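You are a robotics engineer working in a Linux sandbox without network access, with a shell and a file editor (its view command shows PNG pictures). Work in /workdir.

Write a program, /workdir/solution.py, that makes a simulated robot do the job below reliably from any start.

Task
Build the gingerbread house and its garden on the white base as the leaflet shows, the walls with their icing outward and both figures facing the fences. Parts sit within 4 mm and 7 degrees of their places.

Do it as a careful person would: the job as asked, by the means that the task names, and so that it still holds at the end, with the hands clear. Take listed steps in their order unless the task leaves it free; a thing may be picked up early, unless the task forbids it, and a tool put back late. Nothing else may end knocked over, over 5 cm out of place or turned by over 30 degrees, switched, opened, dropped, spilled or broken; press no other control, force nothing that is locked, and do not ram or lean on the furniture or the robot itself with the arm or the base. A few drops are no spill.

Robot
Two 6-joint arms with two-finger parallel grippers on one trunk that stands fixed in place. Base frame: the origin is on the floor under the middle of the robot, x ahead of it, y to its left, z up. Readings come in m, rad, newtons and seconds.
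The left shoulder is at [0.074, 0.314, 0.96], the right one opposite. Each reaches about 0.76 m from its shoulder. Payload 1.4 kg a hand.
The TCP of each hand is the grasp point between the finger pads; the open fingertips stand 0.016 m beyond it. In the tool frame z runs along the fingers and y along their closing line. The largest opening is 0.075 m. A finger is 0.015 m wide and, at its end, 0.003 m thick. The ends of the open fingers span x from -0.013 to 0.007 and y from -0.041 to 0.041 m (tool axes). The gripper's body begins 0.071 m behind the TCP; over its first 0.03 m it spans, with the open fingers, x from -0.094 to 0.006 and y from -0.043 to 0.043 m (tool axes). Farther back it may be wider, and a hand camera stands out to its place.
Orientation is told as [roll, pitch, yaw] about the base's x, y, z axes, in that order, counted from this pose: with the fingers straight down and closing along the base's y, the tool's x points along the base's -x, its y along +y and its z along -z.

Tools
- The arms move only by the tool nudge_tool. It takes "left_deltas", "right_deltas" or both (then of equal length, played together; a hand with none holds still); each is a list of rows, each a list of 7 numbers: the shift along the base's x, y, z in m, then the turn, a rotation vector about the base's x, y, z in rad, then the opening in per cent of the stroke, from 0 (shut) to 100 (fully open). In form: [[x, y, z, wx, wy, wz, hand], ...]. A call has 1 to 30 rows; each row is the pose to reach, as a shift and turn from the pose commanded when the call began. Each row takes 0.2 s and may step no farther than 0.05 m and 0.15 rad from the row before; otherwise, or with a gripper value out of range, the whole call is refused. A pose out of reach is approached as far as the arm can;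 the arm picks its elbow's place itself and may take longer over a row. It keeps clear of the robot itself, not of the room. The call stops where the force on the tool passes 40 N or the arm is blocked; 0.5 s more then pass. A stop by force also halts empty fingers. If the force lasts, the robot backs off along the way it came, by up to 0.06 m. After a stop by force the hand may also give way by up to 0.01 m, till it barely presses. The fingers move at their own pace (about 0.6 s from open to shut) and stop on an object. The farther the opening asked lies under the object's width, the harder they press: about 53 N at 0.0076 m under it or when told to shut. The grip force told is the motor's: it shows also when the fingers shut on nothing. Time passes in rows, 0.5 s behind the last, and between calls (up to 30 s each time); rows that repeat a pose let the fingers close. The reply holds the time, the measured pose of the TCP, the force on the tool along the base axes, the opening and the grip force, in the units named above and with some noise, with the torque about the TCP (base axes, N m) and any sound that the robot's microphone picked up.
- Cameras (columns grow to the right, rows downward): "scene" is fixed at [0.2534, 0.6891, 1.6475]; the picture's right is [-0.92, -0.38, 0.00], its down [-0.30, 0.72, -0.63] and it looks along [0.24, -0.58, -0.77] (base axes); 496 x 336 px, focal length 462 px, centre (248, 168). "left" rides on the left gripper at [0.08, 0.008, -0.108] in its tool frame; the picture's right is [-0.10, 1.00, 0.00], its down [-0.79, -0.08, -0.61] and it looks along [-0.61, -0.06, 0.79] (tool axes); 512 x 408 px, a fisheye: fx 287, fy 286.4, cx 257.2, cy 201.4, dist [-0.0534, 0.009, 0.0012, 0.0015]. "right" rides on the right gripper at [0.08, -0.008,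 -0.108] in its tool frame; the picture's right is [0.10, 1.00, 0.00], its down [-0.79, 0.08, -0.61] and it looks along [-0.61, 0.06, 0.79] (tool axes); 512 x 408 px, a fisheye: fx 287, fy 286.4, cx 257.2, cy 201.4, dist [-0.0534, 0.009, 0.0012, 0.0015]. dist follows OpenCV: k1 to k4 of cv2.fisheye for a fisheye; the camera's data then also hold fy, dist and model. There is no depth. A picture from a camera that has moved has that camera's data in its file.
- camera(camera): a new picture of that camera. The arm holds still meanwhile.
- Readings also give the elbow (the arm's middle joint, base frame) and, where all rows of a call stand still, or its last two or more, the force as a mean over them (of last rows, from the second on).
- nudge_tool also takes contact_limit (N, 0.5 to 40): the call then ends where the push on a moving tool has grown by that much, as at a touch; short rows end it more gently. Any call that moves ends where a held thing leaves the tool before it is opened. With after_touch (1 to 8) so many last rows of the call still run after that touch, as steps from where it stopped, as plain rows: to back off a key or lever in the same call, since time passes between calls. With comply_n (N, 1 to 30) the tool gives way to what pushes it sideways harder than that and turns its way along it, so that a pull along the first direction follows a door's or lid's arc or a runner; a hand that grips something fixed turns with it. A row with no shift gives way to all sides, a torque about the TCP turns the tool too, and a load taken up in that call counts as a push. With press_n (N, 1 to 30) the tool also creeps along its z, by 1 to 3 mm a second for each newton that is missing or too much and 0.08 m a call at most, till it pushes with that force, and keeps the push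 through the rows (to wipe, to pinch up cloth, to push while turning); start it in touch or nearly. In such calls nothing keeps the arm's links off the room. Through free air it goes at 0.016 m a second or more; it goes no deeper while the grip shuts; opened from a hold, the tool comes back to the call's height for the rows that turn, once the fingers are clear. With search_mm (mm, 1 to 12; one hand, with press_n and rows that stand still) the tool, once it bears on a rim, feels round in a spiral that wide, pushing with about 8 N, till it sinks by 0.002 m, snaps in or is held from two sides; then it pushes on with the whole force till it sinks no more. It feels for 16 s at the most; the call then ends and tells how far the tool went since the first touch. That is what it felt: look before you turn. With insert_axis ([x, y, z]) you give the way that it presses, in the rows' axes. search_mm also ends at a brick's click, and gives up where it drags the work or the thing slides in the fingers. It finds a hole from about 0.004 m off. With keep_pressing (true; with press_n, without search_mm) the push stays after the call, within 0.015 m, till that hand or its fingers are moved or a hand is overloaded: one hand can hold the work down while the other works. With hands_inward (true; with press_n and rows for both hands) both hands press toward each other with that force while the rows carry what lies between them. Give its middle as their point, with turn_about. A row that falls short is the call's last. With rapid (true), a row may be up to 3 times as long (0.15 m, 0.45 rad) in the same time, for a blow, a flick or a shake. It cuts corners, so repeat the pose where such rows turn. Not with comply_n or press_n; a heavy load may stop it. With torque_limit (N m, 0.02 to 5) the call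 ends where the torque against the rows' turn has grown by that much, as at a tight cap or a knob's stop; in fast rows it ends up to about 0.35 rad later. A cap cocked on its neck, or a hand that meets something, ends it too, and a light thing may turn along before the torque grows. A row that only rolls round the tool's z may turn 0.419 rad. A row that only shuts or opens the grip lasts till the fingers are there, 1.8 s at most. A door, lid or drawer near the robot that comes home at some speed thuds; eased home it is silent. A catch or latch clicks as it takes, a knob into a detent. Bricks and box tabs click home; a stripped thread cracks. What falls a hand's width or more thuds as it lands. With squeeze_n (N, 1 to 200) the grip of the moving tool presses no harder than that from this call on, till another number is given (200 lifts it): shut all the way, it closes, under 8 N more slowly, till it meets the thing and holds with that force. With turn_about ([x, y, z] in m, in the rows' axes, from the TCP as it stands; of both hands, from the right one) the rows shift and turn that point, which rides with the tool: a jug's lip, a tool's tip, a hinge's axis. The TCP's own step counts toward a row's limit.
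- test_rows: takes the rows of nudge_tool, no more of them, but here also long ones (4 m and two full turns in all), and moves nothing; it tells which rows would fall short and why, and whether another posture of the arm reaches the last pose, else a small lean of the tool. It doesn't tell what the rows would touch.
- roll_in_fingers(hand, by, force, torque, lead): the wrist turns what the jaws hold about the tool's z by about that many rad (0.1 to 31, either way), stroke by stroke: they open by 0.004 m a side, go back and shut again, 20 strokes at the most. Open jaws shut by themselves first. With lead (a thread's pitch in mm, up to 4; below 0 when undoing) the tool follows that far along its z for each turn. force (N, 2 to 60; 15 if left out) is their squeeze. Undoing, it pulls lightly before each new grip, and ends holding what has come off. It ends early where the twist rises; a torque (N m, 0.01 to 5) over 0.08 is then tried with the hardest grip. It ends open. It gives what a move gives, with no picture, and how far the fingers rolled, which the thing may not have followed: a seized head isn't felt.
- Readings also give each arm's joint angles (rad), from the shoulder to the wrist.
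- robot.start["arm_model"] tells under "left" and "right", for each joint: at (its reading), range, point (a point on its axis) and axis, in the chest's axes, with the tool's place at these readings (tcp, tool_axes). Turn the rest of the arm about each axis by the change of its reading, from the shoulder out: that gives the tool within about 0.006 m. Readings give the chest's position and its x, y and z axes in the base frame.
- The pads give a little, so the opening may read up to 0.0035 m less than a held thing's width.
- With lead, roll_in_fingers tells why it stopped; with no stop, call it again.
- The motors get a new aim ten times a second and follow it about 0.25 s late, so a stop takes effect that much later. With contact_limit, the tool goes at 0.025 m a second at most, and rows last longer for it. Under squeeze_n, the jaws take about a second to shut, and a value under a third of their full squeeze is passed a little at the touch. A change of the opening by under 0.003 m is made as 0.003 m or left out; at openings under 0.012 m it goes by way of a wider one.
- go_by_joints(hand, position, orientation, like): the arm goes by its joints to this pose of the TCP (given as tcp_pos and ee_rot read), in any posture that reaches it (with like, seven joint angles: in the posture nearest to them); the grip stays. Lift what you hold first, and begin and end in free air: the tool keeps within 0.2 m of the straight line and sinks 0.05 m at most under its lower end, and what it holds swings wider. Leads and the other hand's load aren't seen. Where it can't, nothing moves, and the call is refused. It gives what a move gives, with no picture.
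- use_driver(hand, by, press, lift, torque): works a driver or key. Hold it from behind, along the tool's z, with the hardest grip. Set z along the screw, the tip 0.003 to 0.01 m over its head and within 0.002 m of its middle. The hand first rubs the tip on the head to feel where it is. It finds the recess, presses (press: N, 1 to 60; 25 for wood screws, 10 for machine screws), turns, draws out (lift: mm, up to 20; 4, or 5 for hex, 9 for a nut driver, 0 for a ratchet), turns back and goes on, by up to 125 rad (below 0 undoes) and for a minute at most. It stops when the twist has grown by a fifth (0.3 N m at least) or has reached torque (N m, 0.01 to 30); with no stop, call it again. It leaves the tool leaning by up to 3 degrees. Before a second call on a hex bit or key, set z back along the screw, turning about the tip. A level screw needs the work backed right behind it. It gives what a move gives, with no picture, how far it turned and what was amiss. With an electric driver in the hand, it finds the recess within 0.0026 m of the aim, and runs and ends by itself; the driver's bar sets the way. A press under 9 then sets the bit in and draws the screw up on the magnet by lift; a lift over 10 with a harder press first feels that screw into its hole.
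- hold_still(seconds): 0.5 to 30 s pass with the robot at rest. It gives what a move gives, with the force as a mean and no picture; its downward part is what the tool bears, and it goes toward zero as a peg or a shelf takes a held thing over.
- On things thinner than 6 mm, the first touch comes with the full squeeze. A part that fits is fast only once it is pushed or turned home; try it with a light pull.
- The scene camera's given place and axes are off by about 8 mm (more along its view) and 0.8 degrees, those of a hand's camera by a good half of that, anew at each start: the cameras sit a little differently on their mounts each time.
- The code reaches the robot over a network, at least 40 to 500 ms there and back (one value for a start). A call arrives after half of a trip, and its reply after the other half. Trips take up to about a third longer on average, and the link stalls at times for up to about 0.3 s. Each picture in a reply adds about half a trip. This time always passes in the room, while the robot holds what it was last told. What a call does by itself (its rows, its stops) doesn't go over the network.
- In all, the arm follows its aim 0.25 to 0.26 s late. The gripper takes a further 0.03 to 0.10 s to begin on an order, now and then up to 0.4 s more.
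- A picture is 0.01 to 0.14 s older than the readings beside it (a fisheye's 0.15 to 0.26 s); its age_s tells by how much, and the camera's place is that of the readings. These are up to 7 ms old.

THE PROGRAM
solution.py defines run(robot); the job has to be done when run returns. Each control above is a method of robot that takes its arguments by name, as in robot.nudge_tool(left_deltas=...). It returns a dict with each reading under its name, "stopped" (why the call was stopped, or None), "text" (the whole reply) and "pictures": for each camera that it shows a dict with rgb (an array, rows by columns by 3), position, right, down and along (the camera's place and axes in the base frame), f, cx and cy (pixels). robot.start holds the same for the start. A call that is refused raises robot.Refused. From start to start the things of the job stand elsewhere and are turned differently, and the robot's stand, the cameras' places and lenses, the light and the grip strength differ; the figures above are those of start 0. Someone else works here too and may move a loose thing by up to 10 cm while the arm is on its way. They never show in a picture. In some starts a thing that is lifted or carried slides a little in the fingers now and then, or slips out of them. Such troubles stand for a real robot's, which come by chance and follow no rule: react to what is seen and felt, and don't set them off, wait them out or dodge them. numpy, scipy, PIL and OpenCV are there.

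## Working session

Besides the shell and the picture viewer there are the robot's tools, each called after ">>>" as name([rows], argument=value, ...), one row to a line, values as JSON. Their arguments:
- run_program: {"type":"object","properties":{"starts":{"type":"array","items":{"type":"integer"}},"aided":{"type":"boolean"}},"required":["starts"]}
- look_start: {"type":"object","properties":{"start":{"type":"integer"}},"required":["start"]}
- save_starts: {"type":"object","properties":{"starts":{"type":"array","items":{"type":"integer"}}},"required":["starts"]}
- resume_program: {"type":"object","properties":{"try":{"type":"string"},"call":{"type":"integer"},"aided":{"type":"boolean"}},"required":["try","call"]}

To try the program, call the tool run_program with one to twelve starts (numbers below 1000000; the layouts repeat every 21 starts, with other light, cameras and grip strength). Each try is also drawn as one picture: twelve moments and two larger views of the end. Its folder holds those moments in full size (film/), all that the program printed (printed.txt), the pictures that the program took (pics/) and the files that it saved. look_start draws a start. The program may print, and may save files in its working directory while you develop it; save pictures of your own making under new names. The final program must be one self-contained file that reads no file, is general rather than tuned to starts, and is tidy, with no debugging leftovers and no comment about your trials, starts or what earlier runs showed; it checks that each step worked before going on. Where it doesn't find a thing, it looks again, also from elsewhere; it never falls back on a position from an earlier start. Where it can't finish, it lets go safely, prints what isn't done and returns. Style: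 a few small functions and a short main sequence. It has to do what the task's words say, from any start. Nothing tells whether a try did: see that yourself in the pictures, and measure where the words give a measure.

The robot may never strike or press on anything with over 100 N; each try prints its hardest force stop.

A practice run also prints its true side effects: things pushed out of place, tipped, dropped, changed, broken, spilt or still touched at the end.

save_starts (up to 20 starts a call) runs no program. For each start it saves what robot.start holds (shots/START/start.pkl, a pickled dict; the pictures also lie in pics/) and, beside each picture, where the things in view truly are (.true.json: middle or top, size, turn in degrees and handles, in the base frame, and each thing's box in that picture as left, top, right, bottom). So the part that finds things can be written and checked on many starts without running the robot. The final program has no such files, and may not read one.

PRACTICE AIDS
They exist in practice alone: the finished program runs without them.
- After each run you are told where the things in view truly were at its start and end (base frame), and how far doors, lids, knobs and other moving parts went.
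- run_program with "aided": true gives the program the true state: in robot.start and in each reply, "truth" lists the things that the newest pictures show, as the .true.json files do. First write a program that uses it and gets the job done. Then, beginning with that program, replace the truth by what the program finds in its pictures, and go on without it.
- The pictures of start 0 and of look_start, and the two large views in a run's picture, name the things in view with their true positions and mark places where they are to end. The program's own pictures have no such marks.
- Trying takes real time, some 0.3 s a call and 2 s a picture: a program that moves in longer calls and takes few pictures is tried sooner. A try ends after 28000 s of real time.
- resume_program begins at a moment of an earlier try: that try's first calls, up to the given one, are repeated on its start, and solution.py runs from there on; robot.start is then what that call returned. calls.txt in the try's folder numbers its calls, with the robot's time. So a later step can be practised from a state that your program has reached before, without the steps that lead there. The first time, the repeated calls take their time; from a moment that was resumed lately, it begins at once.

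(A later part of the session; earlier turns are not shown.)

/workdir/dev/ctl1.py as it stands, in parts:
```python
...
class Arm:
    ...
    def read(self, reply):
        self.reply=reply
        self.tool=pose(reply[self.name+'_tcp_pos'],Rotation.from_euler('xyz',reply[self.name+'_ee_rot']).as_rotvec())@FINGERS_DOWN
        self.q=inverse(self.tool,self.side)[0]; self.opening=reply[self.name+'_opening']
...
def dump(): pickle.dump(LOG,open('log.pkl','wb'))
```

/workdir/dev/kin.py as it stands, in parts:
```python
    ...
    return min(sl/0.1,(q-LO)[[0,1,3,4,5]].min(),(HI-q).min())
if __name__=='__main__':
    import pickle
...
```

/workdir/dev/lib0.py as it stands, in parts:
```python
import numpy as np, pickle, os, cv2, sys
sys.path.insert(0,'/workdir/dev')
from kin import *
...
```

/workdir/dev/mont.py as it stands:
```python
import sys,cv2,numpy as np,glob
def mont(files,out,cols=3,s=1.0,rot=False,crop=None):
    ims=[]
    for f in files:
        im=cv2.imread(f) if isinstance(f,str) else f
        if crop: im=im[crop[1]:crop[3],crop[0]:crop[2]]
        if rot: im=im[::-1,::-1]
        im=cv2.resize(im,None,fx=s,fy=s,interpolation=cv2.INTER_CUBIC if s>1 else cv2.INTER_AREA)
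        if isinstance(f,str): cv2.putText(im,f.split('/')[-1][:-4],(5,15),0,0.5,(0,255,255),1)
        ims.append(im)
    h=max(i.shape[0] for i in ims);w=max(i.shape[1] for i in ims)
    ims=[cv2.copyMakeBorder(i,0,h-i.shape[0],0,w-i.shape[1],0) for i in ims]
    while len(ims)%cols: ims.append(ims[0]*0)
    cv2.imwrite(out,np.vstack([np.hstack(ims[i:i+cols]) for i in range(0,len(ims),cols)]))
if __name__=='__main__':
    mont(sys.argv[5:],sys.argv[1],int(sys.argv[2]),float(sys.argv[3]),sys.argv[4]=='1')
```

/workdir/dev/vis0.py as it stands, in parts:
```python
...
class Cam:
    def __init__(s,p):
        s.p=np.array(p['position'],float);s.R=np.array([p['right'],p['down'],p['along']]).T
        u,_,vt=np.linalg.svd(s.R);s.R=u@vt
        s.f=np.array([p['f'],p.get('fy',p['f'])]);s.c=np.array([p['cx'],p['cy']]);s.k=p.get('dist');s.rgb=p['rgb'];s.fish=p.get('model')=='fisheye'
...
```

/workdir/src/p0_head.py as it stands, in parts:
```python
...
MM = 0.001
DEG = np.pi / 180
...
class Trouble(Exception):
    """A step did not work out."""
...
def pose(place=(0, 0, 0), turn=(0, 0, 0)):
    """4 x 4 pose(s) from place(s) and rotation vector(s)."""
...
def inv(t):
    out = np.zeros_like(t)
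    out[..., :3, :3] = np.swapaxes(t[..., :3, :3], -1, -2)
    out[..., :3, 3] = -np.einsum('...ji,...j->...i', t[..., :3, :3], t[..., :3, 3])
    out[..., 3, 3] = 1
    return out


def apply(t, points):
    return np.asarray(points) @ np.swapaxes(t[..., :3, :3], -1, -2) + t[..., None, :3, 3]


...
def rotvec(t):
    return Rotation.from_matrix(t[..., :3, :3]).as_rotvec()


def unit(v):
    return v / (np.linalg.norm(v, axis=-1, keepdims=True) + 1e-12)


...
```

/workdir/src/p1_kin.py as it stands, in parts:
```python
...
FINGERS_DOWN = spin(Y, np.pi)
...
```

View /workdir/tmp/m.png

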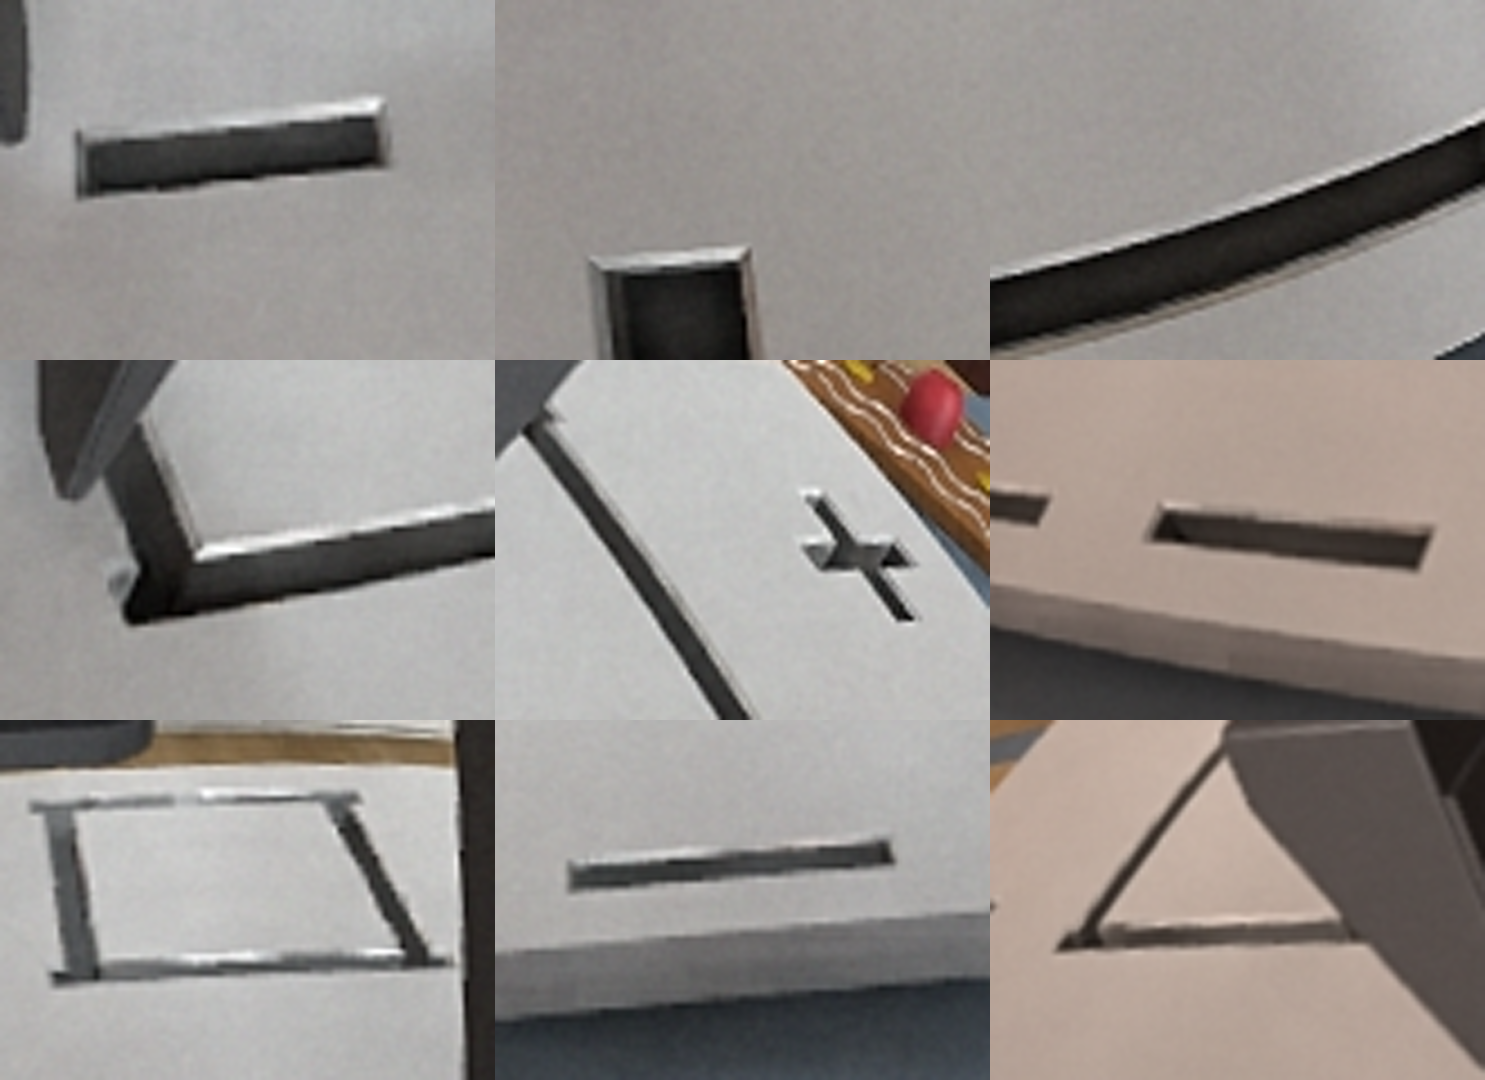

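View /workdir/tmp/m2.png

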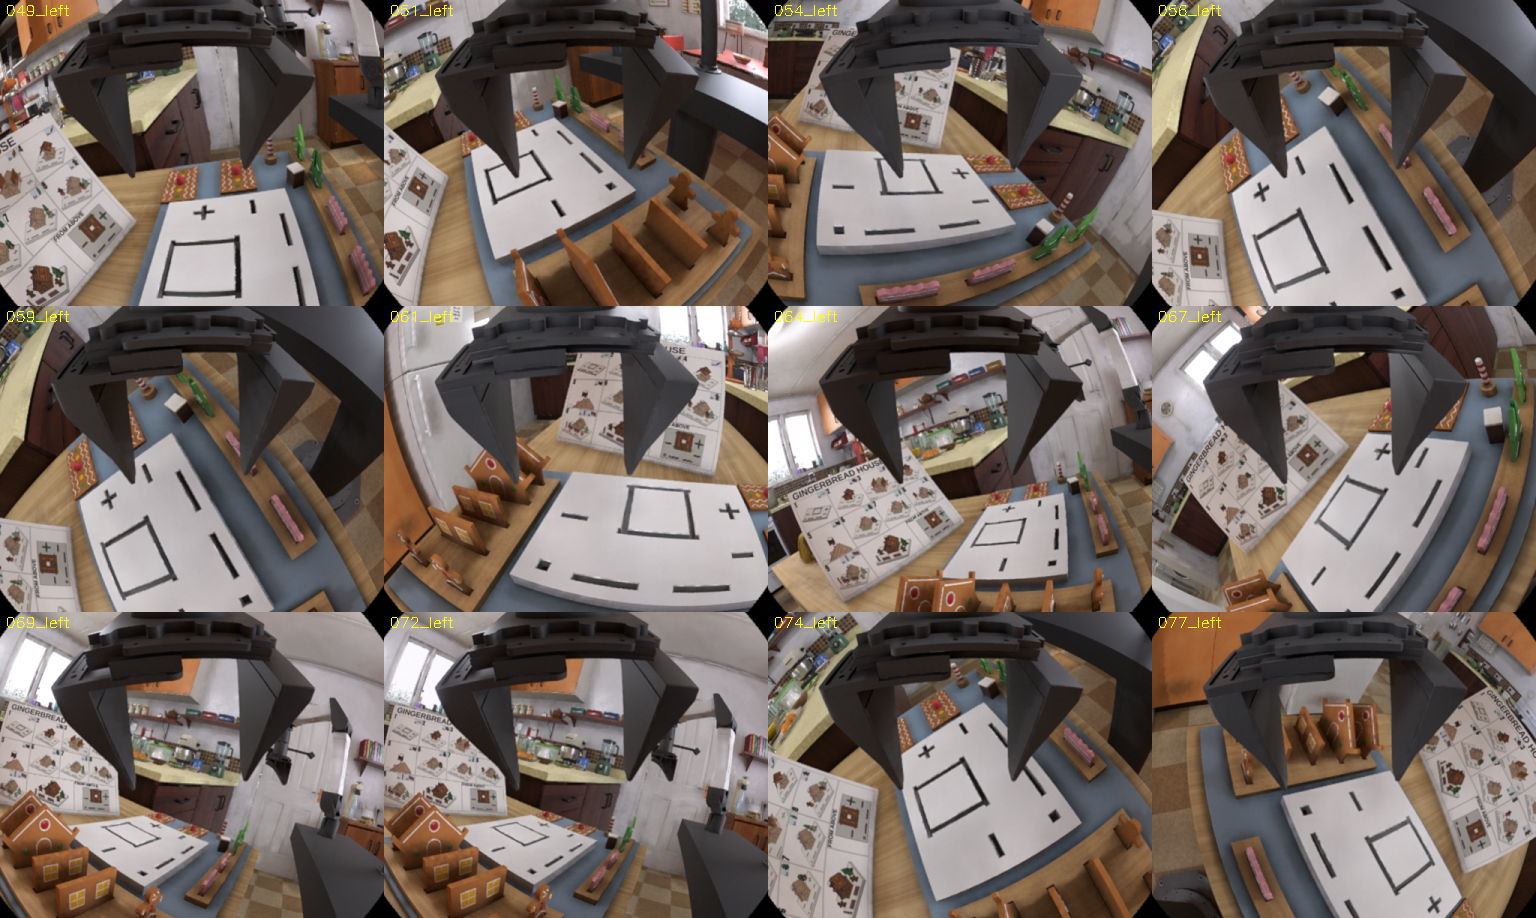

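```bash
cd /workdir && cat > src/p2_model.py <<'EOF'


# ---------------------------------------------------------------- shapes (drawn in mm; colours relative to the base's white)

WHITE, HOLE, BLUE, WOOD = (1, 1, 1), (.25, .25, .25), (.4, .52, .64), (.7, .48, .28)
DOUGH, GREEN, PINK, COCOA = (.85, .47, .22), (.28, .52, .18), (.8, .48, .52), (.26, .14, .11)
RED, YELLOW, GREY = (.8, .17, .2), (.9, .68, .12), (.3, .3, .31)
BASE_TOP, RACK_TOP, GROOVE, THICK = 22, 10, 12, 7


def box(x, y, dx, dy):
    return np.array([(-1, -1), (1, -1), (1, 1), (-1, 1)]) * (dx / 2, dy / 2) + (x, y)


def disc(x, y, radius, corners=12):
    angles = np.arange(corners) * 2 * np.pi / corners
    return np.c_[np.cos(angles), np.sin(angles)] * radius + (x, y)


def mirrored(half):
    """A whole outline from its right half, listed from the foot up."""
    return np.array(half + [(-a, b) for a, b in half[::-1] if a], float)


def level(outline, z):
    return np.c_[outline, np.full(len(outline), z)]


def upright(outline, x):
    return np.c_[np.full(len(outline), x), outline]


class Face:
    """A flat polygon, counter-clockwise from outside, possibly with holes."""

    def __init__(self, corners, colour, holes=()):
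        self.colour = np.array(colour, np.float32)
        self.normal = unit(np.cross(corners, np.roll(corners, -1, 0)).sum(0))
        self.loops = [np.vstack([np.linspace(a, b, int(np.linalg.norm(b - a) / 12) + 1, endpoint=False)
                                 for a, b in zip(loop, np.roll(loop, -1, 0))]) * MM for loop in (corners, *holes)]


def loft(low, high, colour, lid=None):
    sides = zip(low, np.roll(low, -1, 0), np.roll(high, -1, 0), high)
    return [Face(low[::-1], colour), Face(high, lid or colour)] + [Face(np.array(side), colour) for side in sides]


def block(outline, z0, z1, colour, lid=None):
    return loft(level(outline, z0), level(outline, z1), colour, lid)


def plate(outline, colour, icing=()):
    """A part that stands in the y-z plane, with its icing toward -x."""
    return (loft(upright(outline, -THICK / 2), upright(outline, THICK / 2), colour)
            + [Face(upright(patch, -THICK / 2 - 0.3 - 0.05 * i)[::-1], tint) for i, (patch, tint) in enumerate(icing)])


def stroke(a, b, width=2.0):
    side = unit(np.array([b[1] - a[1], a[0] - b[0]])) * width / 2
    return np.array([a + side, b + side, b - side, a - side])


def slotted(outline, top, slots, colour, bevel):
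    """A slab with slots (x, y, length along x, length along y) whose rims are bevelled."""
    layers = [Face(level(outline, top - depth), colour, [level(box(x, y, dx + 2 * wide, dy + 2 * wide), top - depth) for x, y, dx, dy in slots])
              for depth, wide in ((0, bevel), (bevel, 0))]
    return block(outline, 0, top, colour)[2:] + layers + [Face(level(outline, top - bevel - 0.2), np.multiply(colour, HOLE))]


class Body:
    """A rigid thing with a pose in the robot's base frame."""

    def __init__(self, name, faces, place):
        self.name, self.faces, self.pose = name, faces, place
        self.points = np.vstack([loop for face in faces for loop in face.loops])


OUTLINES = {
    'gable': mirrored([(52, 0), (52, 45), (71.5, 66), (66, 70.5), (60, 63), (0, 110)]),
    'wall': box(0, 32, 91, 64),
    'figure': mirrored([(17, 0), (17, 14), (12, 39), (25, 39), (25, 50), (5, 50), (10, 56), (10, 63), (6, 68.5), (0, 70)]),
    'fence': mirrored([(33, 0), (33, 37.5)]),
    'forked tree': mirrored([(18, 0), (18, 17), (33, 17), (17, 48), (26, 48), (8.5, 80), (3.9, 80), (3.9, 44)]),
    'pointed tree': mirrored([(3.9, 44), (3.9, 0), (18, 0), (18, 17), (33, 17), (17, 48), (26, 48), (0, 94)]),
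}
SHAPES = {
    'gable': plate(OUTLINES['gable'], DOUGH, [(stroke((2 * s, 103), (54 * s, 60)), WHITE) for s in (1, -1)]
                   + [(disc(0, 81, 10), WHITE), (disc(0, 81, 8), DOUGH), (disc(0, 81, 6.5), RED)]
                   + [(disc(32 * s, 39, 4.5), GREEN) for s in (1, -1)]),
    'wall': plate(OUTLINES['wall'], DOUGH),
    'figure': plate(OUTLINES['figure'], DOUGH),
    'fence': plate(OUTLINES['fence'], PINK),
    'forked tree': plate(OUTLINES['forked tree'], GREEN),
    'pointed tree': plate(OUTLINES['pointed tree'], GREEN),
    'stick': block(disc(0, 0, 6), 0, 70, (.9, .6, .6), WHITE),
    'roof': block(box(0, 0, 76, 130), 0, THICK, DOUGH) + loft(level(disc(0, 0, 8.5), THICK), level(disc(0, 0, 6), 24), RED),
    'chimney': block(box(0, 0, 30, 26), 0, 37, COCOA) + block(box(0, 0, 30, 26), 37, 40, WHITE),
}
BASE_SLOTS = [(84.5, 0, 8, 106), (-14.5, 0, 8, 106), (35, 44.5, 99, 8), (35, -44.5, 99, 8), (40, -114, 8, 38), (40, -114, 38, 8),
              (0, 112, 8, 36), (-45, -114, 8, 36), (-90, 52, 8, 68), (-90, -52, 8, 68), (-85, 120, 13.5, 13.5)]
BASE = slotted(box(0, 0, 220, 300), BASE_TOP, BASE_SLOTS, WHITE, 1.5)
RACKED = [('gable', 75, 245), ('gable', 20, 245), ('wall', -35, 245), ('wall', -90, 245), ('figure', -150, 203), ('figure', -150, 287),
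          ('fence', -180, 55), ('fence', -180, -55), ('forked tree', -180, -165), ('pointed tree', -180, -268), ('stick', -110, -285)]
RACK_SLOTS = [(x, y, 11, 4 + 2 * abs(OUTLINES[kind][OUTLINES[kind][:, 1] == 0, 0]).max()) for kind, x, y in RACKED[:-1]]
BOARD = (block(box(-40, 0, 360, 660), -12, 0, BLUE) + slotted(box(-40, 245, 270, 140), RACK_TOP, RACK_SLOTS[:6], WOOD, 0.1)
         + slotted(box(-180, -105, 30, 400), RACK_TOP, RACK_SLOTS[6:], WOOD, 0.1) + block(disc(-110, -285, 13), 0, 16, WOOD))
EOF
cat > src/p3_vision.py <<'EOF'


# ---------------------------------------------------------------- pictures, and fitting shapes to them

FINE = 2
TONE = np.array([[1 / 3, 1 / 3, 1 / 3], [.8, -.8, 0], [.4, .4, -.8]], np.float32)


class View:
    """A picture with its lens and its pose (x right, y down, z ahead)."""
    _rays = {}

    def __init__(self, picture):
        self.pose = pose(picture['position'], Rotation.from_matrix(np.c_[picture['right'], picture['down'], picture['along']]).as_rotvec())
        self.focal = np.array([picture['f'], picture.get('fy', picture['f'])])
        self.centre = np.array([picture['cx'], picture['cy']])
        self.dist = picture.get('dist')
        self.rgb = np.asarray(picture['rgb'], np.float32) / 180
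        self.size = np.array(self.rgb.shape[1::-1])

    def bent(self, angle):
        return np.tan(np.minimum(angle, 1.5)) if self.dist is None else angle * np.polyval([*self.dist[::-1], 1], angle ** 2)

    def pixels(self, points):
        """Where points, given in the camera's own frame, show in the picture."""
        off = np.hypot(points[..., :1], points[..., 1:2]) + 1e-12
        return points[..., :2] / off * self.bent(np.arctan2(off, points[..., 2:])) * self.focal + self.centre

    def project(self, points):
        return self.pixels(apply(inv(self.pose), points))

    def sight(self, pixels):
        """Unit rays through pixels, in the camera's own frame."""
        flat = (np.asarray(pixels) - self.centre) / self.focal
        angles = np.linspace(0, 1.5, 3000)
        angle = np.interp(np.linalg.norm(flat, axis=-1, keepdims=True), self.bent(angles), angles)
        return np.concatenate([unit(flat) * np.sin(angle), np.cos(angle)], -1)

    def rays(self):
        key = (*self.focal, *self.centre, *self.size)
        if key not in View._rays:
            grid = np.dstack(np.meshgrid(*[(np.arange(n * FINE) + 0.5) / FINE - 0.5 for n in self.size]))
            View._rays[key] = self.sight(grid).astype(np.float32)
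        return View._rays[key]


def render(view, bodies):
    """The colour, the distance and the number of the body (-1 for none) at each sub-pixel."""
    rays = view.rays()
    depth, shown = np.full(rays.shape[:2], 3, np.float32), np.zeros(rays.shape[:2], np.int32)
    colours, owners = [np.multiply(WOOD, 0.9)], [-1]
    for number, body in enumerate(bodies):
        local = inv(view.pose) @ body.pose
        points = apply(local, body.points)
        dots = np.clip((view.pixels(points) + 0.5) * FINE - 0.5, -9000, 9000)
        end = 0
        for face in body.faces:
            start, ends = end, end + np.cumsum([len(loop) for loop in face.loops])
            end = ends[-1]
            normal = (local[:3, :3] @ face.normal).astype(np.float32)
            offset = float(normal @ points[start])
            x0, y0 = np.maximum(dots[start:end].min(0), 0).astype(int)
            x1, y1 = np.minimum(dots[start:end].max(0) + 2, view.size * FINE).astype(int)
            if offset > -1e-5 or x1 <= x0 or y1 <= y0 or points[start:end, 2].max() < 0:
                continue
            mask = np.zeros((y1 - y0, x1 - x0), np.uint8)
            for a, b in zip([start, *ends], ends):
                cv2.fillPoly(mask, [np.round((dots[a:b] - (x0, y0)) * 16).astype(np.int32)], int(a == start), shift=4)
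            distance = offset / np.minimum(rays[y0:y1, x0:x1] @ normal, -1e-6)
            distance = np.minimum(distance, np.linalg.norm(points[start:end], axis=1).max())
            nearer = (mask > 0) & (distance < depth[y0:y1, x0:x1])
            np.copyto(depth[y0:y1, x0:x1], distance, where=nearer)
            np.copyto(shown[y0:y1, x0:x1], len(colours), where=nearer)
            colours.append(face.colour * (0.8 + 0.2 * body.pose[2, :3] @ face.normal))
            owners.append(number)
    return np.array(colours, np.float32)[shown], depth, np.array(owners, np.int16)[shown]


def sample(image, pixels):
    pixels = pixels.astype(np.float32)
    return cv2.remap(image, pixels[..., 0], pixels[..., 1], cv2.INTER_LINEAR, borderMode=cv2.BORDER_REPLICATE)


class Edges:
    """Points on the edges that the bodies should show in a view, and how well the picture matches at each shift across them."""
    STEP, HALF, CELL = 0.5, 6, 4

    def __init__(self, view, bodies, masks, reach):
        colour, depth, owner = render(view, bodies + masks)
        drawn = cv2.GaussianBlur(cv2.resize(colour, tuple(view.size), interpolation=cv2.INTER_AREA) @ TONE.T, (0, 0), 0.8)
        hidden = cv2.dilate((owner[::FINE, ::FINE] >= len(bodies)).astype(np.uint8), np.ones((13, 13))) > 0
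        pixels, across = self.strongest(drawn, hidden)
        sides = np.clip(np.round((pixels[:, None] + across[:, None] * [[1.5], [-1.5]] + 0.5) * FINE - 0.5), 0, view.size * FINE - 1).astype(int)
        x, y = sides[np.arange(len(sides)), depth[sides[..., 1], sides[..., 0]].argmin(1)].T
        keep = (owner[y, x] >= 0) & (owner[y, x] < len(bodies))
        pixels, across, x, y = pixels[keep], across[keep], x[keep], y[keep]
        self.view, self.owner, self.pixels, self.across = view, owner[y, x], pixels, across
        self.points = apply(view.pose, view.rays()[y, x] * depth[y, x, None])
        moved = view.project(self.points + 1e-4 * np.eye(3)[:, None]) - view.project(self.points)
        self.slope = (moved * across).sum(-1).T / 1e-4
        self.score = self.match(drawn, cv2.GaussianBlur(view.rgb @ TONE.T, (0, 0), 0.5), round(reach / self.STEP)) if len(x) else np.zeros((0, 3))

    def strongest(self, drawn, hidden):
        """The strongest straight edge in each cell of the drawing, and the direction across it."""
        gx, gy = cv2.Sobel(drawn, -1, 1, 0), cv2.Sobel(drawn, -1, 0, 1)
        xx, xy, yy = (gx * gx).sum(-1), (gx * gy).sum(-1), (gy * gy).sum(-1)
        power = np.where((np.hypot(xx - yy, 2 * xy) > 0.85 * (xx + yy)) & ~hidden, xx + yy, 0)
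        power = cv2.copyMakeBorder(power[4:-4, 4:-4], 4, 4, 4, 4, cv2.BORDER_CONSTANT)
        ridge = np.where(power >= 0.7 * cv2.dilate(xx + yy, np.ones((3, 3))), power, 0)
        rows, columns = np.array(ridge.shape) // self.CELL
        cells = ridge[:rows * self.CELL, :columns * self.CELL].reshape(rows, self.CELL, columns, self.CELL).swapaxes(1, 2).reshape(rows, columns, -1)
        row, column = np.nonzero(cells.max(-1) > 0.12)
        down, right = np.divmod(cells.argmax(-1)[row, column], self.CELL)
        x, y = column * self.CELL + right, row * self.CELL + down
        angle = 0.5 * np.arctan2(2 * xy[y, x], (xx - yy)[y, x])
        return np.c_[x, y], np.c_[np.cos(angle), np.sin(angle)]

    def match(self, drawn, seen, steps):
        def slopes(image, half):
            line = self.pixels[:, None] + self.across[:, None] * (np.arange(-half, half + 1) * self.STEP)[:, None]
            return np.diff(sample(image, line), axis=1)

        wanted, found = slopes(drawn, self.HALF), slopes(seen, self.HALF + steps)
        found = np.lib.stride_tricks.sliding_window_view(found, 2 * self.HALF, 1)
        power = (wanted ** 2).sum((1, 2))[:, None]
        return np.einsum('nkc,ntck->nt', wanted, found) / np.sqrt(power * (np.einsum('ntck,ntck->nt', found, found) + 0.1 * power))


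def twist(motion, pivot):
    """The rigid motion (shift, turn) about a pivot."""
    return pose(pivot + motion[:3], motion[3:]) @ pose(-pivot)


def carried(frame, spread, pivot):
    """Motions (columns: shift, turn) in a frame's own axes, as motions about a pivot in the base's axes."""
    shift, turn = frame[:3, :3] @ spread[:3], frame[:3, :3] @ spread[3:]
    return np.vstack([shift + np.cross(turn, pivot - frame[:3, 3], axis=0), turn])


def search(rates, score, now, spread):
    """Roughly the unknowns that bring most edges onto a match, by sampling ever more narrowly."""
    from scipy.ndimage import gaussian_filter1d
    luck, middle = np.random.default_rng(0), score.shape[1] // 2
    some = luck.permutation(len(score))[:500]
    rates, reward = rates[some] / Edges.STEP, np.maximum(score[some], 0) ** 3
    mean, cover = now, np.eye(len(now)) * spread ** 2
    for blur in middle * np.geomspace(0.12, 1.2 / middle, 12):
        soft = np.pad(gaussian_filter1d(reward, blur, 1), ((0, 0), (1, 1)), constant_values=reward.mean())
        trials = np.vstack([mean, luck.multivariate_normal(mean, cover, 600, method='cholesky')])
        shifts = np.clip((trials - now) @ rates.T + middle + 1.5, 0, soft.shape[1] - 1).astype(int)
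        merit = soft[np.arange(len(some)), shifts].sum(1) - 0.1 * (trials ** 2).sum(1)
        best = trials[np.argsort(-merit)[:40]]
        cover = 0.25 * cover + 0.75 * (best - mean).T @ (best - mean) / len(best)
        mean = best[:15].mean(0)
    return mean


def settle(rates, score, now, guess):
    """Least squares on the nearest matches; gives the unknowns, their covariance and which edges agree."""
    shifts, rows = (np.arange(score.shape[1]) - score.shape[1] // 2) * Edges.STEP, np.arange(len(score))
    for width in (3, 2, 1.5, 1, 1, 0.8):
        expected = rates @ (guess - now)
        k = np.clip((score - 0.15 * ((shifts - expected[:, None]) / width) ** 2).argmax(1), 1, len(shifts) - 2)
        for _ in range(2):
            k = np.clip(k + np.argmax([score[rows, k + d] for d in (-1, 0, 1)], 0) - 1, 1, len(shifts) - 2)
        before, peak, after = (score[rows, k + d] for d in (-1, 0, 1))
        found = shifts[k] + Edges.STEP * np.clip((after - before) / np.maximum(4 * peak - 2 * before - 2 * after, 1e-6), -1, 1)
        weight = np.clip((peak - 0.4) / 0.4, 0, 1) / (1 + ((found - expected) / width) ** 2) ** 2 / 1.5 ** 2
        cover = np.linalg.inv(np.eye(len(now)) + rates.T * weight @ rates)
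        guess = cover @ (rates.T * weight @ (found + rates @ now))
    return guess, cover, (peak > 0.55) & (abs(found - rates @ (guess - now)) < 1.3)


def fit(views, bodies, masks, freedoms, reaches=(14, 4)):
    """Moves views and bodies till the drawing matches the pictures.

    A freedom is (things that move together, a frame, their likely motions in that frame as columns).
    Gives each freedom's remaining spread, and for each body how many edge points agree, of how many.
    """
    pivot = freedoms[0][1][:3, 3].copy()
    ends = np.cumsum([0] + [spread.shape[1] for _, _, spread in freedoms])
    basis = {thing: np.zeros((6, ends[-1])) for thing in [*views, *bodies, *masks, *(t for f in freedoms for t in f[0])]}
    for (things, frame, spread), a, b in zip(freedoms, ends, ends[1:]):
        for thing in things:
            basis[thing][:, a:b] = carried(frame, spread, pivot)
    now = np.zeros(ends[-1])
    for turn, reach in enumerate(reaches):
        edges = [Edges(view, bodies, masks, reach) for view in views]
        edges = [e for e in edges if len(e.owner)]
        if not edges:
            raise Trouble('nothing of the kit is in view')
        rates = np.vstack([np.einsum('ni,nik->nk', np.c_[e.slope, np.cross(e.points - pivot, e.slope)],
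                                     np.array([basis[body] for body in bodies])[e.owner] - basis[e.view]) for e in edges])
        score, owner = np.vstack([e.score for e in edges]), np.concatenate([e.owner for e in edges])
        guess = search(rates, score, now, reach / reaches[0]) if reach > 5 else now
        guess, cover, agree = settle(rates, score, now, guess)
        for thing, motions in basis.items():
            thing.pose = twist(motions @ (guess - now), pivot) @ thing.pose
        now = guess
    spreads = [spread @ np.linalg.cholesky(cover[a:b, a:b]) for (_, _, spread), a, b in zip(freedoms, ends, ends[1:])]
    return spreads, {body: (int(agree[owner == i].sum()), int((owner == i).sum())) for i, body in enumerate(bodies)}
EOF
cat > dev/base.py <<'EOF'
import sys,pickle,json,glob,os,time
for f in ('p0_head','p1_kin','p2_model','p3_vision'): exec(compile(open(f'/workdir/src/{f}.py').read(),f,'exec'))
sys.path.insert(0,'/workdir/dev')
from mont import mont
np.set_printoptions(precision=1,suppress=True,linewidth=200)
def toolof(r,n): return pose(r[n+'_tcp_pos'],Rotation.from_euler('xyz',r[n+'_ee_rot']).as_rotvec())@FINGERS_DOWN
ORG={0:(.61,.05),1:(.51,-.1),2:(.46,-.1),3:(.56,-.05),4:(.56,-.05),5:(.61,0),6:(.46,-.05),7:(.46,-.05),8:(.56,0),9:(.61,-.1),10:(.56,-.05),11:(.46,0),12:(.56,-.05),13:(.61,.05),14:(.51,0),15:(.51,.1),16:(.61,0),17:(.56,0),18:(.51,-.05),19:(.51,-.1)}
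MOUNT={'left':pose(np.array([79.9,7.7,-106.75])*MM,np.array([-496.7,-547.4,1601.8])*MM),'right':pose(np.array([79.9,-7.2,-106.7])*MM,np.array([-533.8,-483.7,1415.2])*MM)}
def load(f):
    p=json.load(open(f[:-4]+'.json'));p['rgb']=cv2.imread(f)[...,::-1];return View(p)
def kit(start):
    K=pose((*ORG[start%21],0.752))
    return [Body('board',BOARD,K),Body('base',BASE,K)]+[Body(k,SHAPES[k],K@pose((x*MM,y*MM,0))) for k,x,y in RACKED]
def overlay(view,bodies,s=2,rot=True,gain=1.0):
    c,d,o=render(view,bodies)
    im=cv2.resize(np.clip(view.rgb*180*gain,0,255).astype(np.uint8),None,fx=s,fy=s,interpolation=cv2.INTER_CUBIC)
    c=cv2.resize(c,im.shape[1::-1],interpolation=cv2.INTER_NEAREST)
    e=np.zeros(im.shape[:2],bool);e[:,:-1]|=abs(np.diff(c,axis=1)).sum(2)>0.03;e[:-1]|=abs(np.diff(c,axis=0)).sum(2)>0.03
    im[e]=im[e]*0.4+np.array((0,255,255))*0.6
    im=im[...,::-1]
    return np.ascontiguousarray(im[::-1,::-1] if rot and view.dist is not None else im)
def rect(view,o,a,b,ra,rb,res,step=10):
    A,B=np.meshgrid(np.arange(ra[0],ra[1],res),np.arange(rb[0],rb[1],res))
    P=np.array(o)+(A[...,None]*np.array(a)+B[...,None]*np.array(b))*MM
    uv=view.project(P.reshape(-1,3)).reshape(*A.shape,2).astype(np.float32)
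    im=np.clip(cv2.remap(view.rgb*180,uv[...,0],uv[...,1],cv2.INTER_CUBIC),0,255).astype(np.uint8)[...,::-1].copy();ov=im.copy()
    for v in np.arange(np.ceil(ra[0]/step)*step,ra[1],step):
        x=int(round((v-ra[0])/res));cv2.line(ov,(x,0),(x,im.shape[0]),(255,255,0),1);cv2.putText(im,'%d'%v,(x+2,12),0,0.38,(255,255,255),1)
    for v in np.arange(np.ceil(rb[0]/step)*step,rb[1],step):
        y=int(round((v-rb[0])/res));cv2.line(ov,(0,y),(im.shape[1],y),(255,255,0),1);cv2.putText(im,'%d'%v,(2,y-2),0,0.38,(255,255,255),1)
    return cv2.addWeighted(im,0.75,ov,0.25,0)
EOF
cat > tmp/a.py <<'EOF'
exec(open('/workdir/dev/base.py').read())
def finger(s): 
    f=loft(level(box(-40,0,96,28),-71)*[1,1,1]+[0,14*s,0],level(box(-1,0,14,3),16)+[0,1.5*s,0],GREY); return f
BODYH=block(box(-42,0,100,90),-101,-71,GREY)+block(disc(-44,0,32),-170,-101,GREY)
def hand(T,op): return [Body('h',BODYH,T)]+[Body('f',finger(s),T@pose((0,s*op/2,0))) for s in (1,-1)]
ims=[];out=[]
for run,st in (('012_start14',14),('012_start3',3)):
  for f in sorted(glob.glob(f'runs/{run}/pics/*_left.png'))[1:]:
    v=load(f);nom=v.pose.copy();B=kit(st);T=v.pose@inv(MOUNT['left']);H=hand(T,0.075)
    t=time.time()
    sp,ag=fit([v],B,H,[([v]+H,T@pose((0,0,-0.2)),np.diag([.007]*3+[.035]*3))],(36,10,4))
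    a=np.sum(list(ag.values()),0);d=inv(nom)@v.pose
    print(f[-12:-9],a,ag[B[1]],d[:3,3]*1e3,rotvec(d)/DEG,'%.1fs'%(time.time()-t))
    out.append((st,f,nom,v.pose,ag[B[1]]))
    if len(ims)<4 and len(out) in (2,6,3,12): ims.append(overlay(v,B+H))
pickle.dump(out,open('tmp/cal.pkl','wb'))
mont(ims,'tmp/m.png',2,0.9)
EOF
python3 tmp/a.py | head -50
```

```text
049 [689 946] (451, 452) [ 2.8 -5.9 -4.4] [ 2.  -1.2 -0.7] 0.4s
051 [ 929 1448] (382, 445) [ 3.  -3.9 -0.6] [ 0.  -1.8 -1.3] 0.3s
054 [ 861 1314] (531, 533) [ 1.9 -2.4 -0.7] [2.2 1.2 1.7] 0.3s
056 [ 848 1123] (558, 559) [ 3.9 -6.9 -1.1] [ 1.9 -2.3  0.4] 0.3s
059 [ 853 1131] (565, 566) [ 4.4 -7.3 -1.2] [ 1.9 -2.4  0.3] 0.3s
061 [ 858 1223] (675, 683) [ 1.5 -3.9  1. ] [0.9 0.8 2.9] 0.3s
064 [640 983] (302, 328) [-0.6 -2.5  0.3] [ 1.3 -0.8 -1.1] 0.3s
067 [ 919 1307] (591, 596) [ 3.5 -3.7  1.3] [ 1.9 -0.7  2.8] 0.3s
069 [ 643 1005] (289, 294) [-2.4 -0.2  1.4] [ 0.7 -0.  -0.6] 0.2s
072 [ 642 1036] (288, 296) [-2.8 -0.4  1.3] [ 0.7 -0.  -0.8] 0.2s
074 [ 822 1177] (470, 557) [ 2.7 -6.7 -1.1] [ 1.  -2.4 -0.4] 0.3s
077 [ 864 1173] (543, 543) [ 1.1 -7.7  3.3] [-1.2  1.2  2.4] 0.3s
079 [ 698 1106] (403, 449) [-3.1 -3.8  4.4] [-0.   1.5  0.4] 0.3s
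081 [ 806 1101] (438, 438) [ 2.3 -8.4  3.4] [-0.9  0.9  2.8] 0.3s
084 [ 834 1118] (446, 446) [ 2.  -8.6  2.9] [-1.   0.9  2.8] 0.3s
086 [573 855] (292, 311) [ 1.2 -2.2  1.3] [ 0.1 -0.8 -1.2] 0.2s
089 [ 965 1273] (599, 602) [-0.1 -3.1  2.7] [-0.4  1.5  1.9] 0.3s
091 [ 749 1044] (475, 475) [ 0.8 -7.2  3.5] [-1.4  1.   2.4] 0.2s
093 [ 797 1024] (624, 632) [ 1.1 -4.2  0.1] [2.  1.3 1.9] 0.3s
096 [767 963] (625, 631) [ 1.7 -3.9  0.2] [2.  1.5 1.7] 0.2s
098 [712 972] (458, 458) [-5.2 -3.6  3.5] [-0.8  2.   0.6] 0.2s
100 [ 737 1027] (498, 498) [ 5.3 -9.4  6.6] [-1.4  0.1  3.4] 0.2s
103 [ 681 1070] (402, 466) [ 1.9 -2.7 -1.5] [ 1.7 -1.6 -0.7] 0.2s
105 [ 762 1082] (571, 571) [ 0.6 -2.5  1. ] [1.1 1.6 1.7] 0.3s
107 [ 740 1068] (558, 558) [ 0.9 -2.9  0.9] [1.1 1.6 1.8] 0.2s
110 [683 947] (348, 380) [-2.3 -4.2 -0.8] [1.7 0.5 0.1] 0.2s
112 [719 931] (502, 502) [ 4.7 -9.1  5.3] [-1.1  0.5  2.9] 0.2s
114 [586 885] (449, 449) [ 4.2 -6.9  3.6] [-0.1  1.5  2.6] 0.3s
117 [ 891 1554] (472, 523) [ 0.   0.8 -2. ] [2.3 0.5 1. ] 0.2s
119 [ 899 1520] (456, 512) [ 1.   0.8 -1.9] [2.2 0.4 0.9] 0.3s
121 [ 809 1119] (461, 462) [-3.6 -5.3 -0.1] [-0.2  1.7  1. ] 0.2s
123 [ 948 1414] (469, 528) [-4.3 -3.9 -0.8] [0.6 1.6 1. ] 0.2s
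126 [ 785 1222] (462, 507) [-4.  -1.6 -0.2] [1.4 1.2 0.4] 0.2s
128 [ 780 1115] (433, 442) [ 2.1 -2.2  7.1] [-0.8  1.7  1.5] 0.3s
130 [ 789 1131] (413, 415) [ 2.4 -1.4  7.2] [-0.9  1.7  1.4] 0.3s
132 [ 824 1193] (412, 445) [-6.  -6.2  0.8] [-0.8  1.6 -0. ] 0.2s
135 [ 742 1063] (421, 463) [-1.  -0.3 -1.2] [ 1.8  0.5 -0.5] 0.2s
137 [633 906] (462, 486) [ 1.3 -4.2 -3.4] [ 1.5 -0.9 -1.3] 0.2s
139 [613 865] (418, 419) [ 3.8 -8.9 -1.7] [ 2.  -1.5  1.9] 0.2s
141 [516 759] (343, 344) [ 4.  -9.8 -2.4] [ 2.  -1.4  1.9] 0.2s
050 [ 781 1179] (541, 543) [-2.9  0.2  3.2] [-0.7  0.   1.9] 0.2s
052 [ 818 1117] (559, 559) [-1.4  8.2  5.8] [1.  0.6 1.4] 0.3s
056 [ 693 1125] (344, 392) [ 1.8 -0.  -0.5] [-0.8 -1.4  1.6] 0.2s
058 [579 778] (388, 388) [-1.   5.8  1.9] [0.1 0.1 2. ] 0.2s
061 [587 794] (401, 401) [-1.3  6.5  2.2] [ 0.  -0.   2.1] 0.2s
063 [634 935] (315, 335) [1.4 9.4 2. ] [ 0.6 -0.   2.1] 0.2s
066 [613 996] (297, 302) [-1.9  5.9  2.7] [ 0.6 -0.5  2.5] 0.2s
068 [ 846 1369] (498, 498) [-0.7 -3.8  2.7] [-1.1 -0.6  1.5] 0.2s
071 [605 973] (392, 393) [ 6.8 -0.2  1.6] [-0.5 -1.6  0.5] 0.2s
073 [581 993] (407, 407) [ 7.2 -0.2 -0.4] [-0.3 -1.8  0.6] 0.2s
```

View /workdir/tmp/m.png

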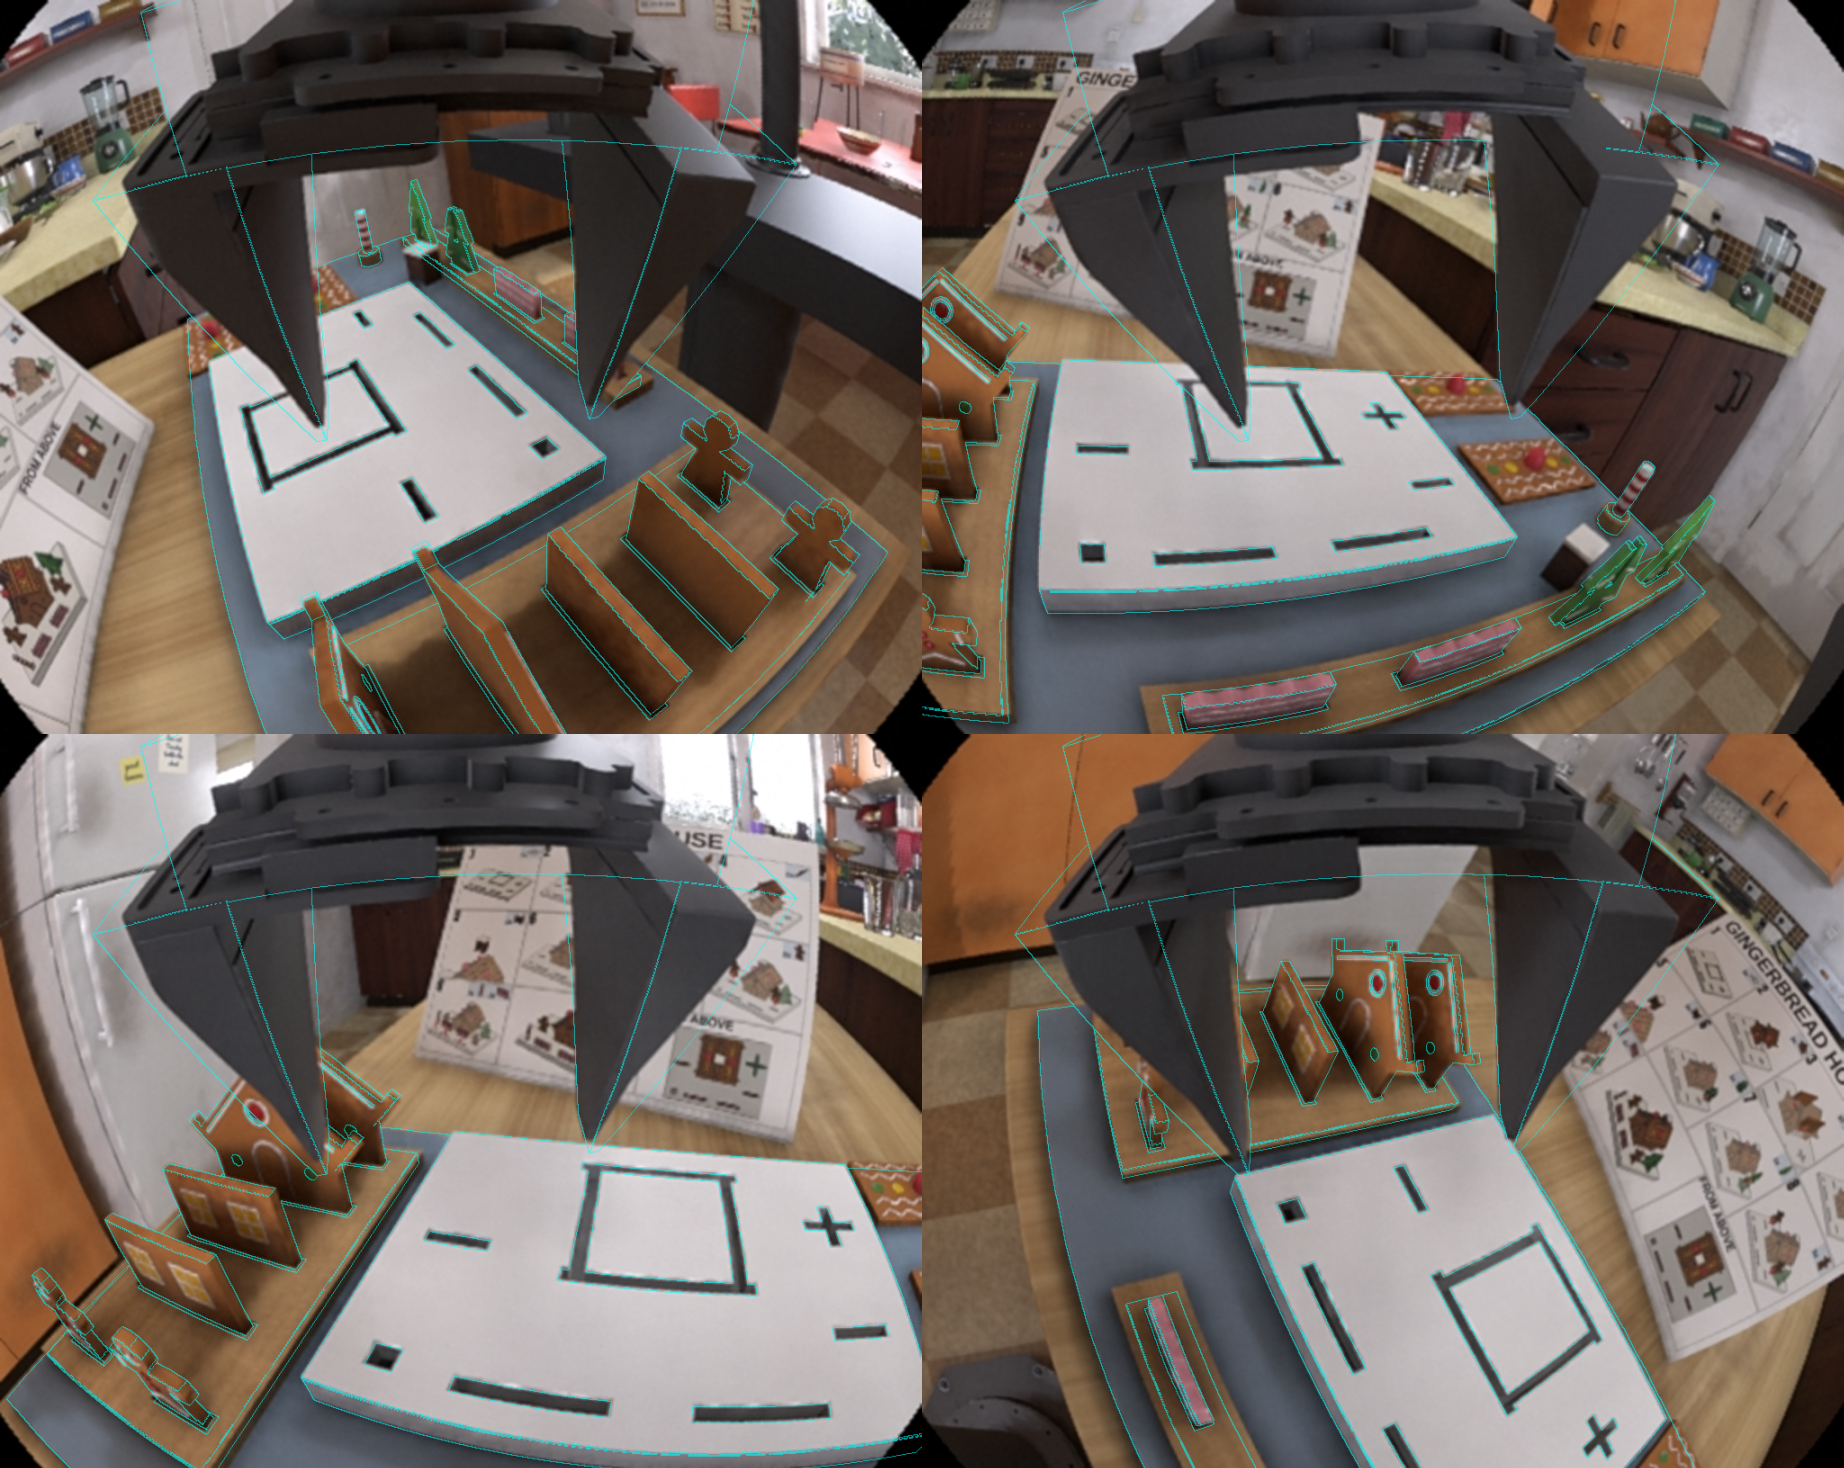

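```bash
cd /workdir && cat > tmp/b.py <<'EOF'
exec(open('/workdir/dev/base.py').read())
cal=pickle.load(open('tmp/cal.pkl','rb'))
def finger(s): return loft(level(box(-40,0,96,28),-71)+[0,14*s,0],level(box(-1,0,14,3),16)+[0,1.5*s,0],GREY)
BODYH=block(box(-42,0,100,90),-101,-71,GREY)+block(disc(-44,0,32),-170,-101,GREY)
def hand(T,op): return [Body('h',BODYH,T)]+[Body('f',finger(s),T@pose((0,s*op/2,0))) for s in (1,-1)]
V=[]
for st,f,nom,p,ag in cal:
    v=load(f);v.pose=p;B=kit(st);c,d,o=render(v,B+hand(p@inv(MOUNT['left']),0.075));v.depth=d[::2,::2].copy();v.K=B[0].pose;V.append(v)
def mosaic(o,a,b,ra,rb,res,normal,step=10,best=9):
    A,B=np.meshgrid(np.arange(ra[0],ra[1],res),np.arange(rb[0],rb[1],res))
    P=((np.array(o)+A[...,None]*np.array(a)+B[...,None]*np.array(b))*MM).reshape(-1,3);ims=[];Q=[]
    for v in V:
        W=apply(v.K,P);uv=v.project(W).reshape(*A.shape,2).astype(np.float32);d=v.pose[:3,3]-W;r=np.linalg.norm(d,axis=1)
        vis=(cv2.remap(v.depth,uv[...,0],uv[...,1],cv2.INTER_NEAREST)>r.reshape(A.shape)-0.012)
        Q.append(np.where(vis,((d@np.array(normal))/r**2).reshape(A.shape),-1).astype(np.float16));ims.append(np.clip(cv2.remap(v.rgb*180,uv[...,0],uv[...,1],cv2.INTER_CUBIC),0,255).astype(np.uint8))
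    idx=np.argsort(-np.array(Q),0)[:best];im=np.median(np.take_along_axis(np.array(ims),idx[...,None],0),0).astype(np.uint8)[...,::-1].copy()
    im=np.clip(im*1.35,0,255).astype(np.uint8);ov=im.copy()
    for v in np.arange(np.ceil(ra[0]/step)*step,ra[1],step):
        x=int(round((v-ra[0])/res));cv2.line(ov,(x,0),(x,im.shape[0]),(255,255,0),1);cv2.putText(im,'%d'%v,(x+2,12),0,0.38,(255,255,255),1)
    for v in np.arange(np.ceil(rb[0]/step)*step,rb[1],step):
        y=int(round((v-rb[0])/res));cv2.line(ov,(0,y),(im.shape[1],y),(255,255,0),1);cv2.putText(im,'%d'%v,(2,y-2),0,0.38,(255,255,255),1)
    return cv2.addWeighted(im,0.8,ov,0.2,0)
if __name__=='__main__':
    a=mosaic((0,0,10),X,Y,(-215,125),(155,335),0.33,Z)
    b=mosaic((0,0,10),Y,X,(-330,120),(-215,-85),0.33,Z)
    mont([a,b],'tmp/m.png',1)
EOF
python3 tmp/b.py
```

```text
(no output)
```

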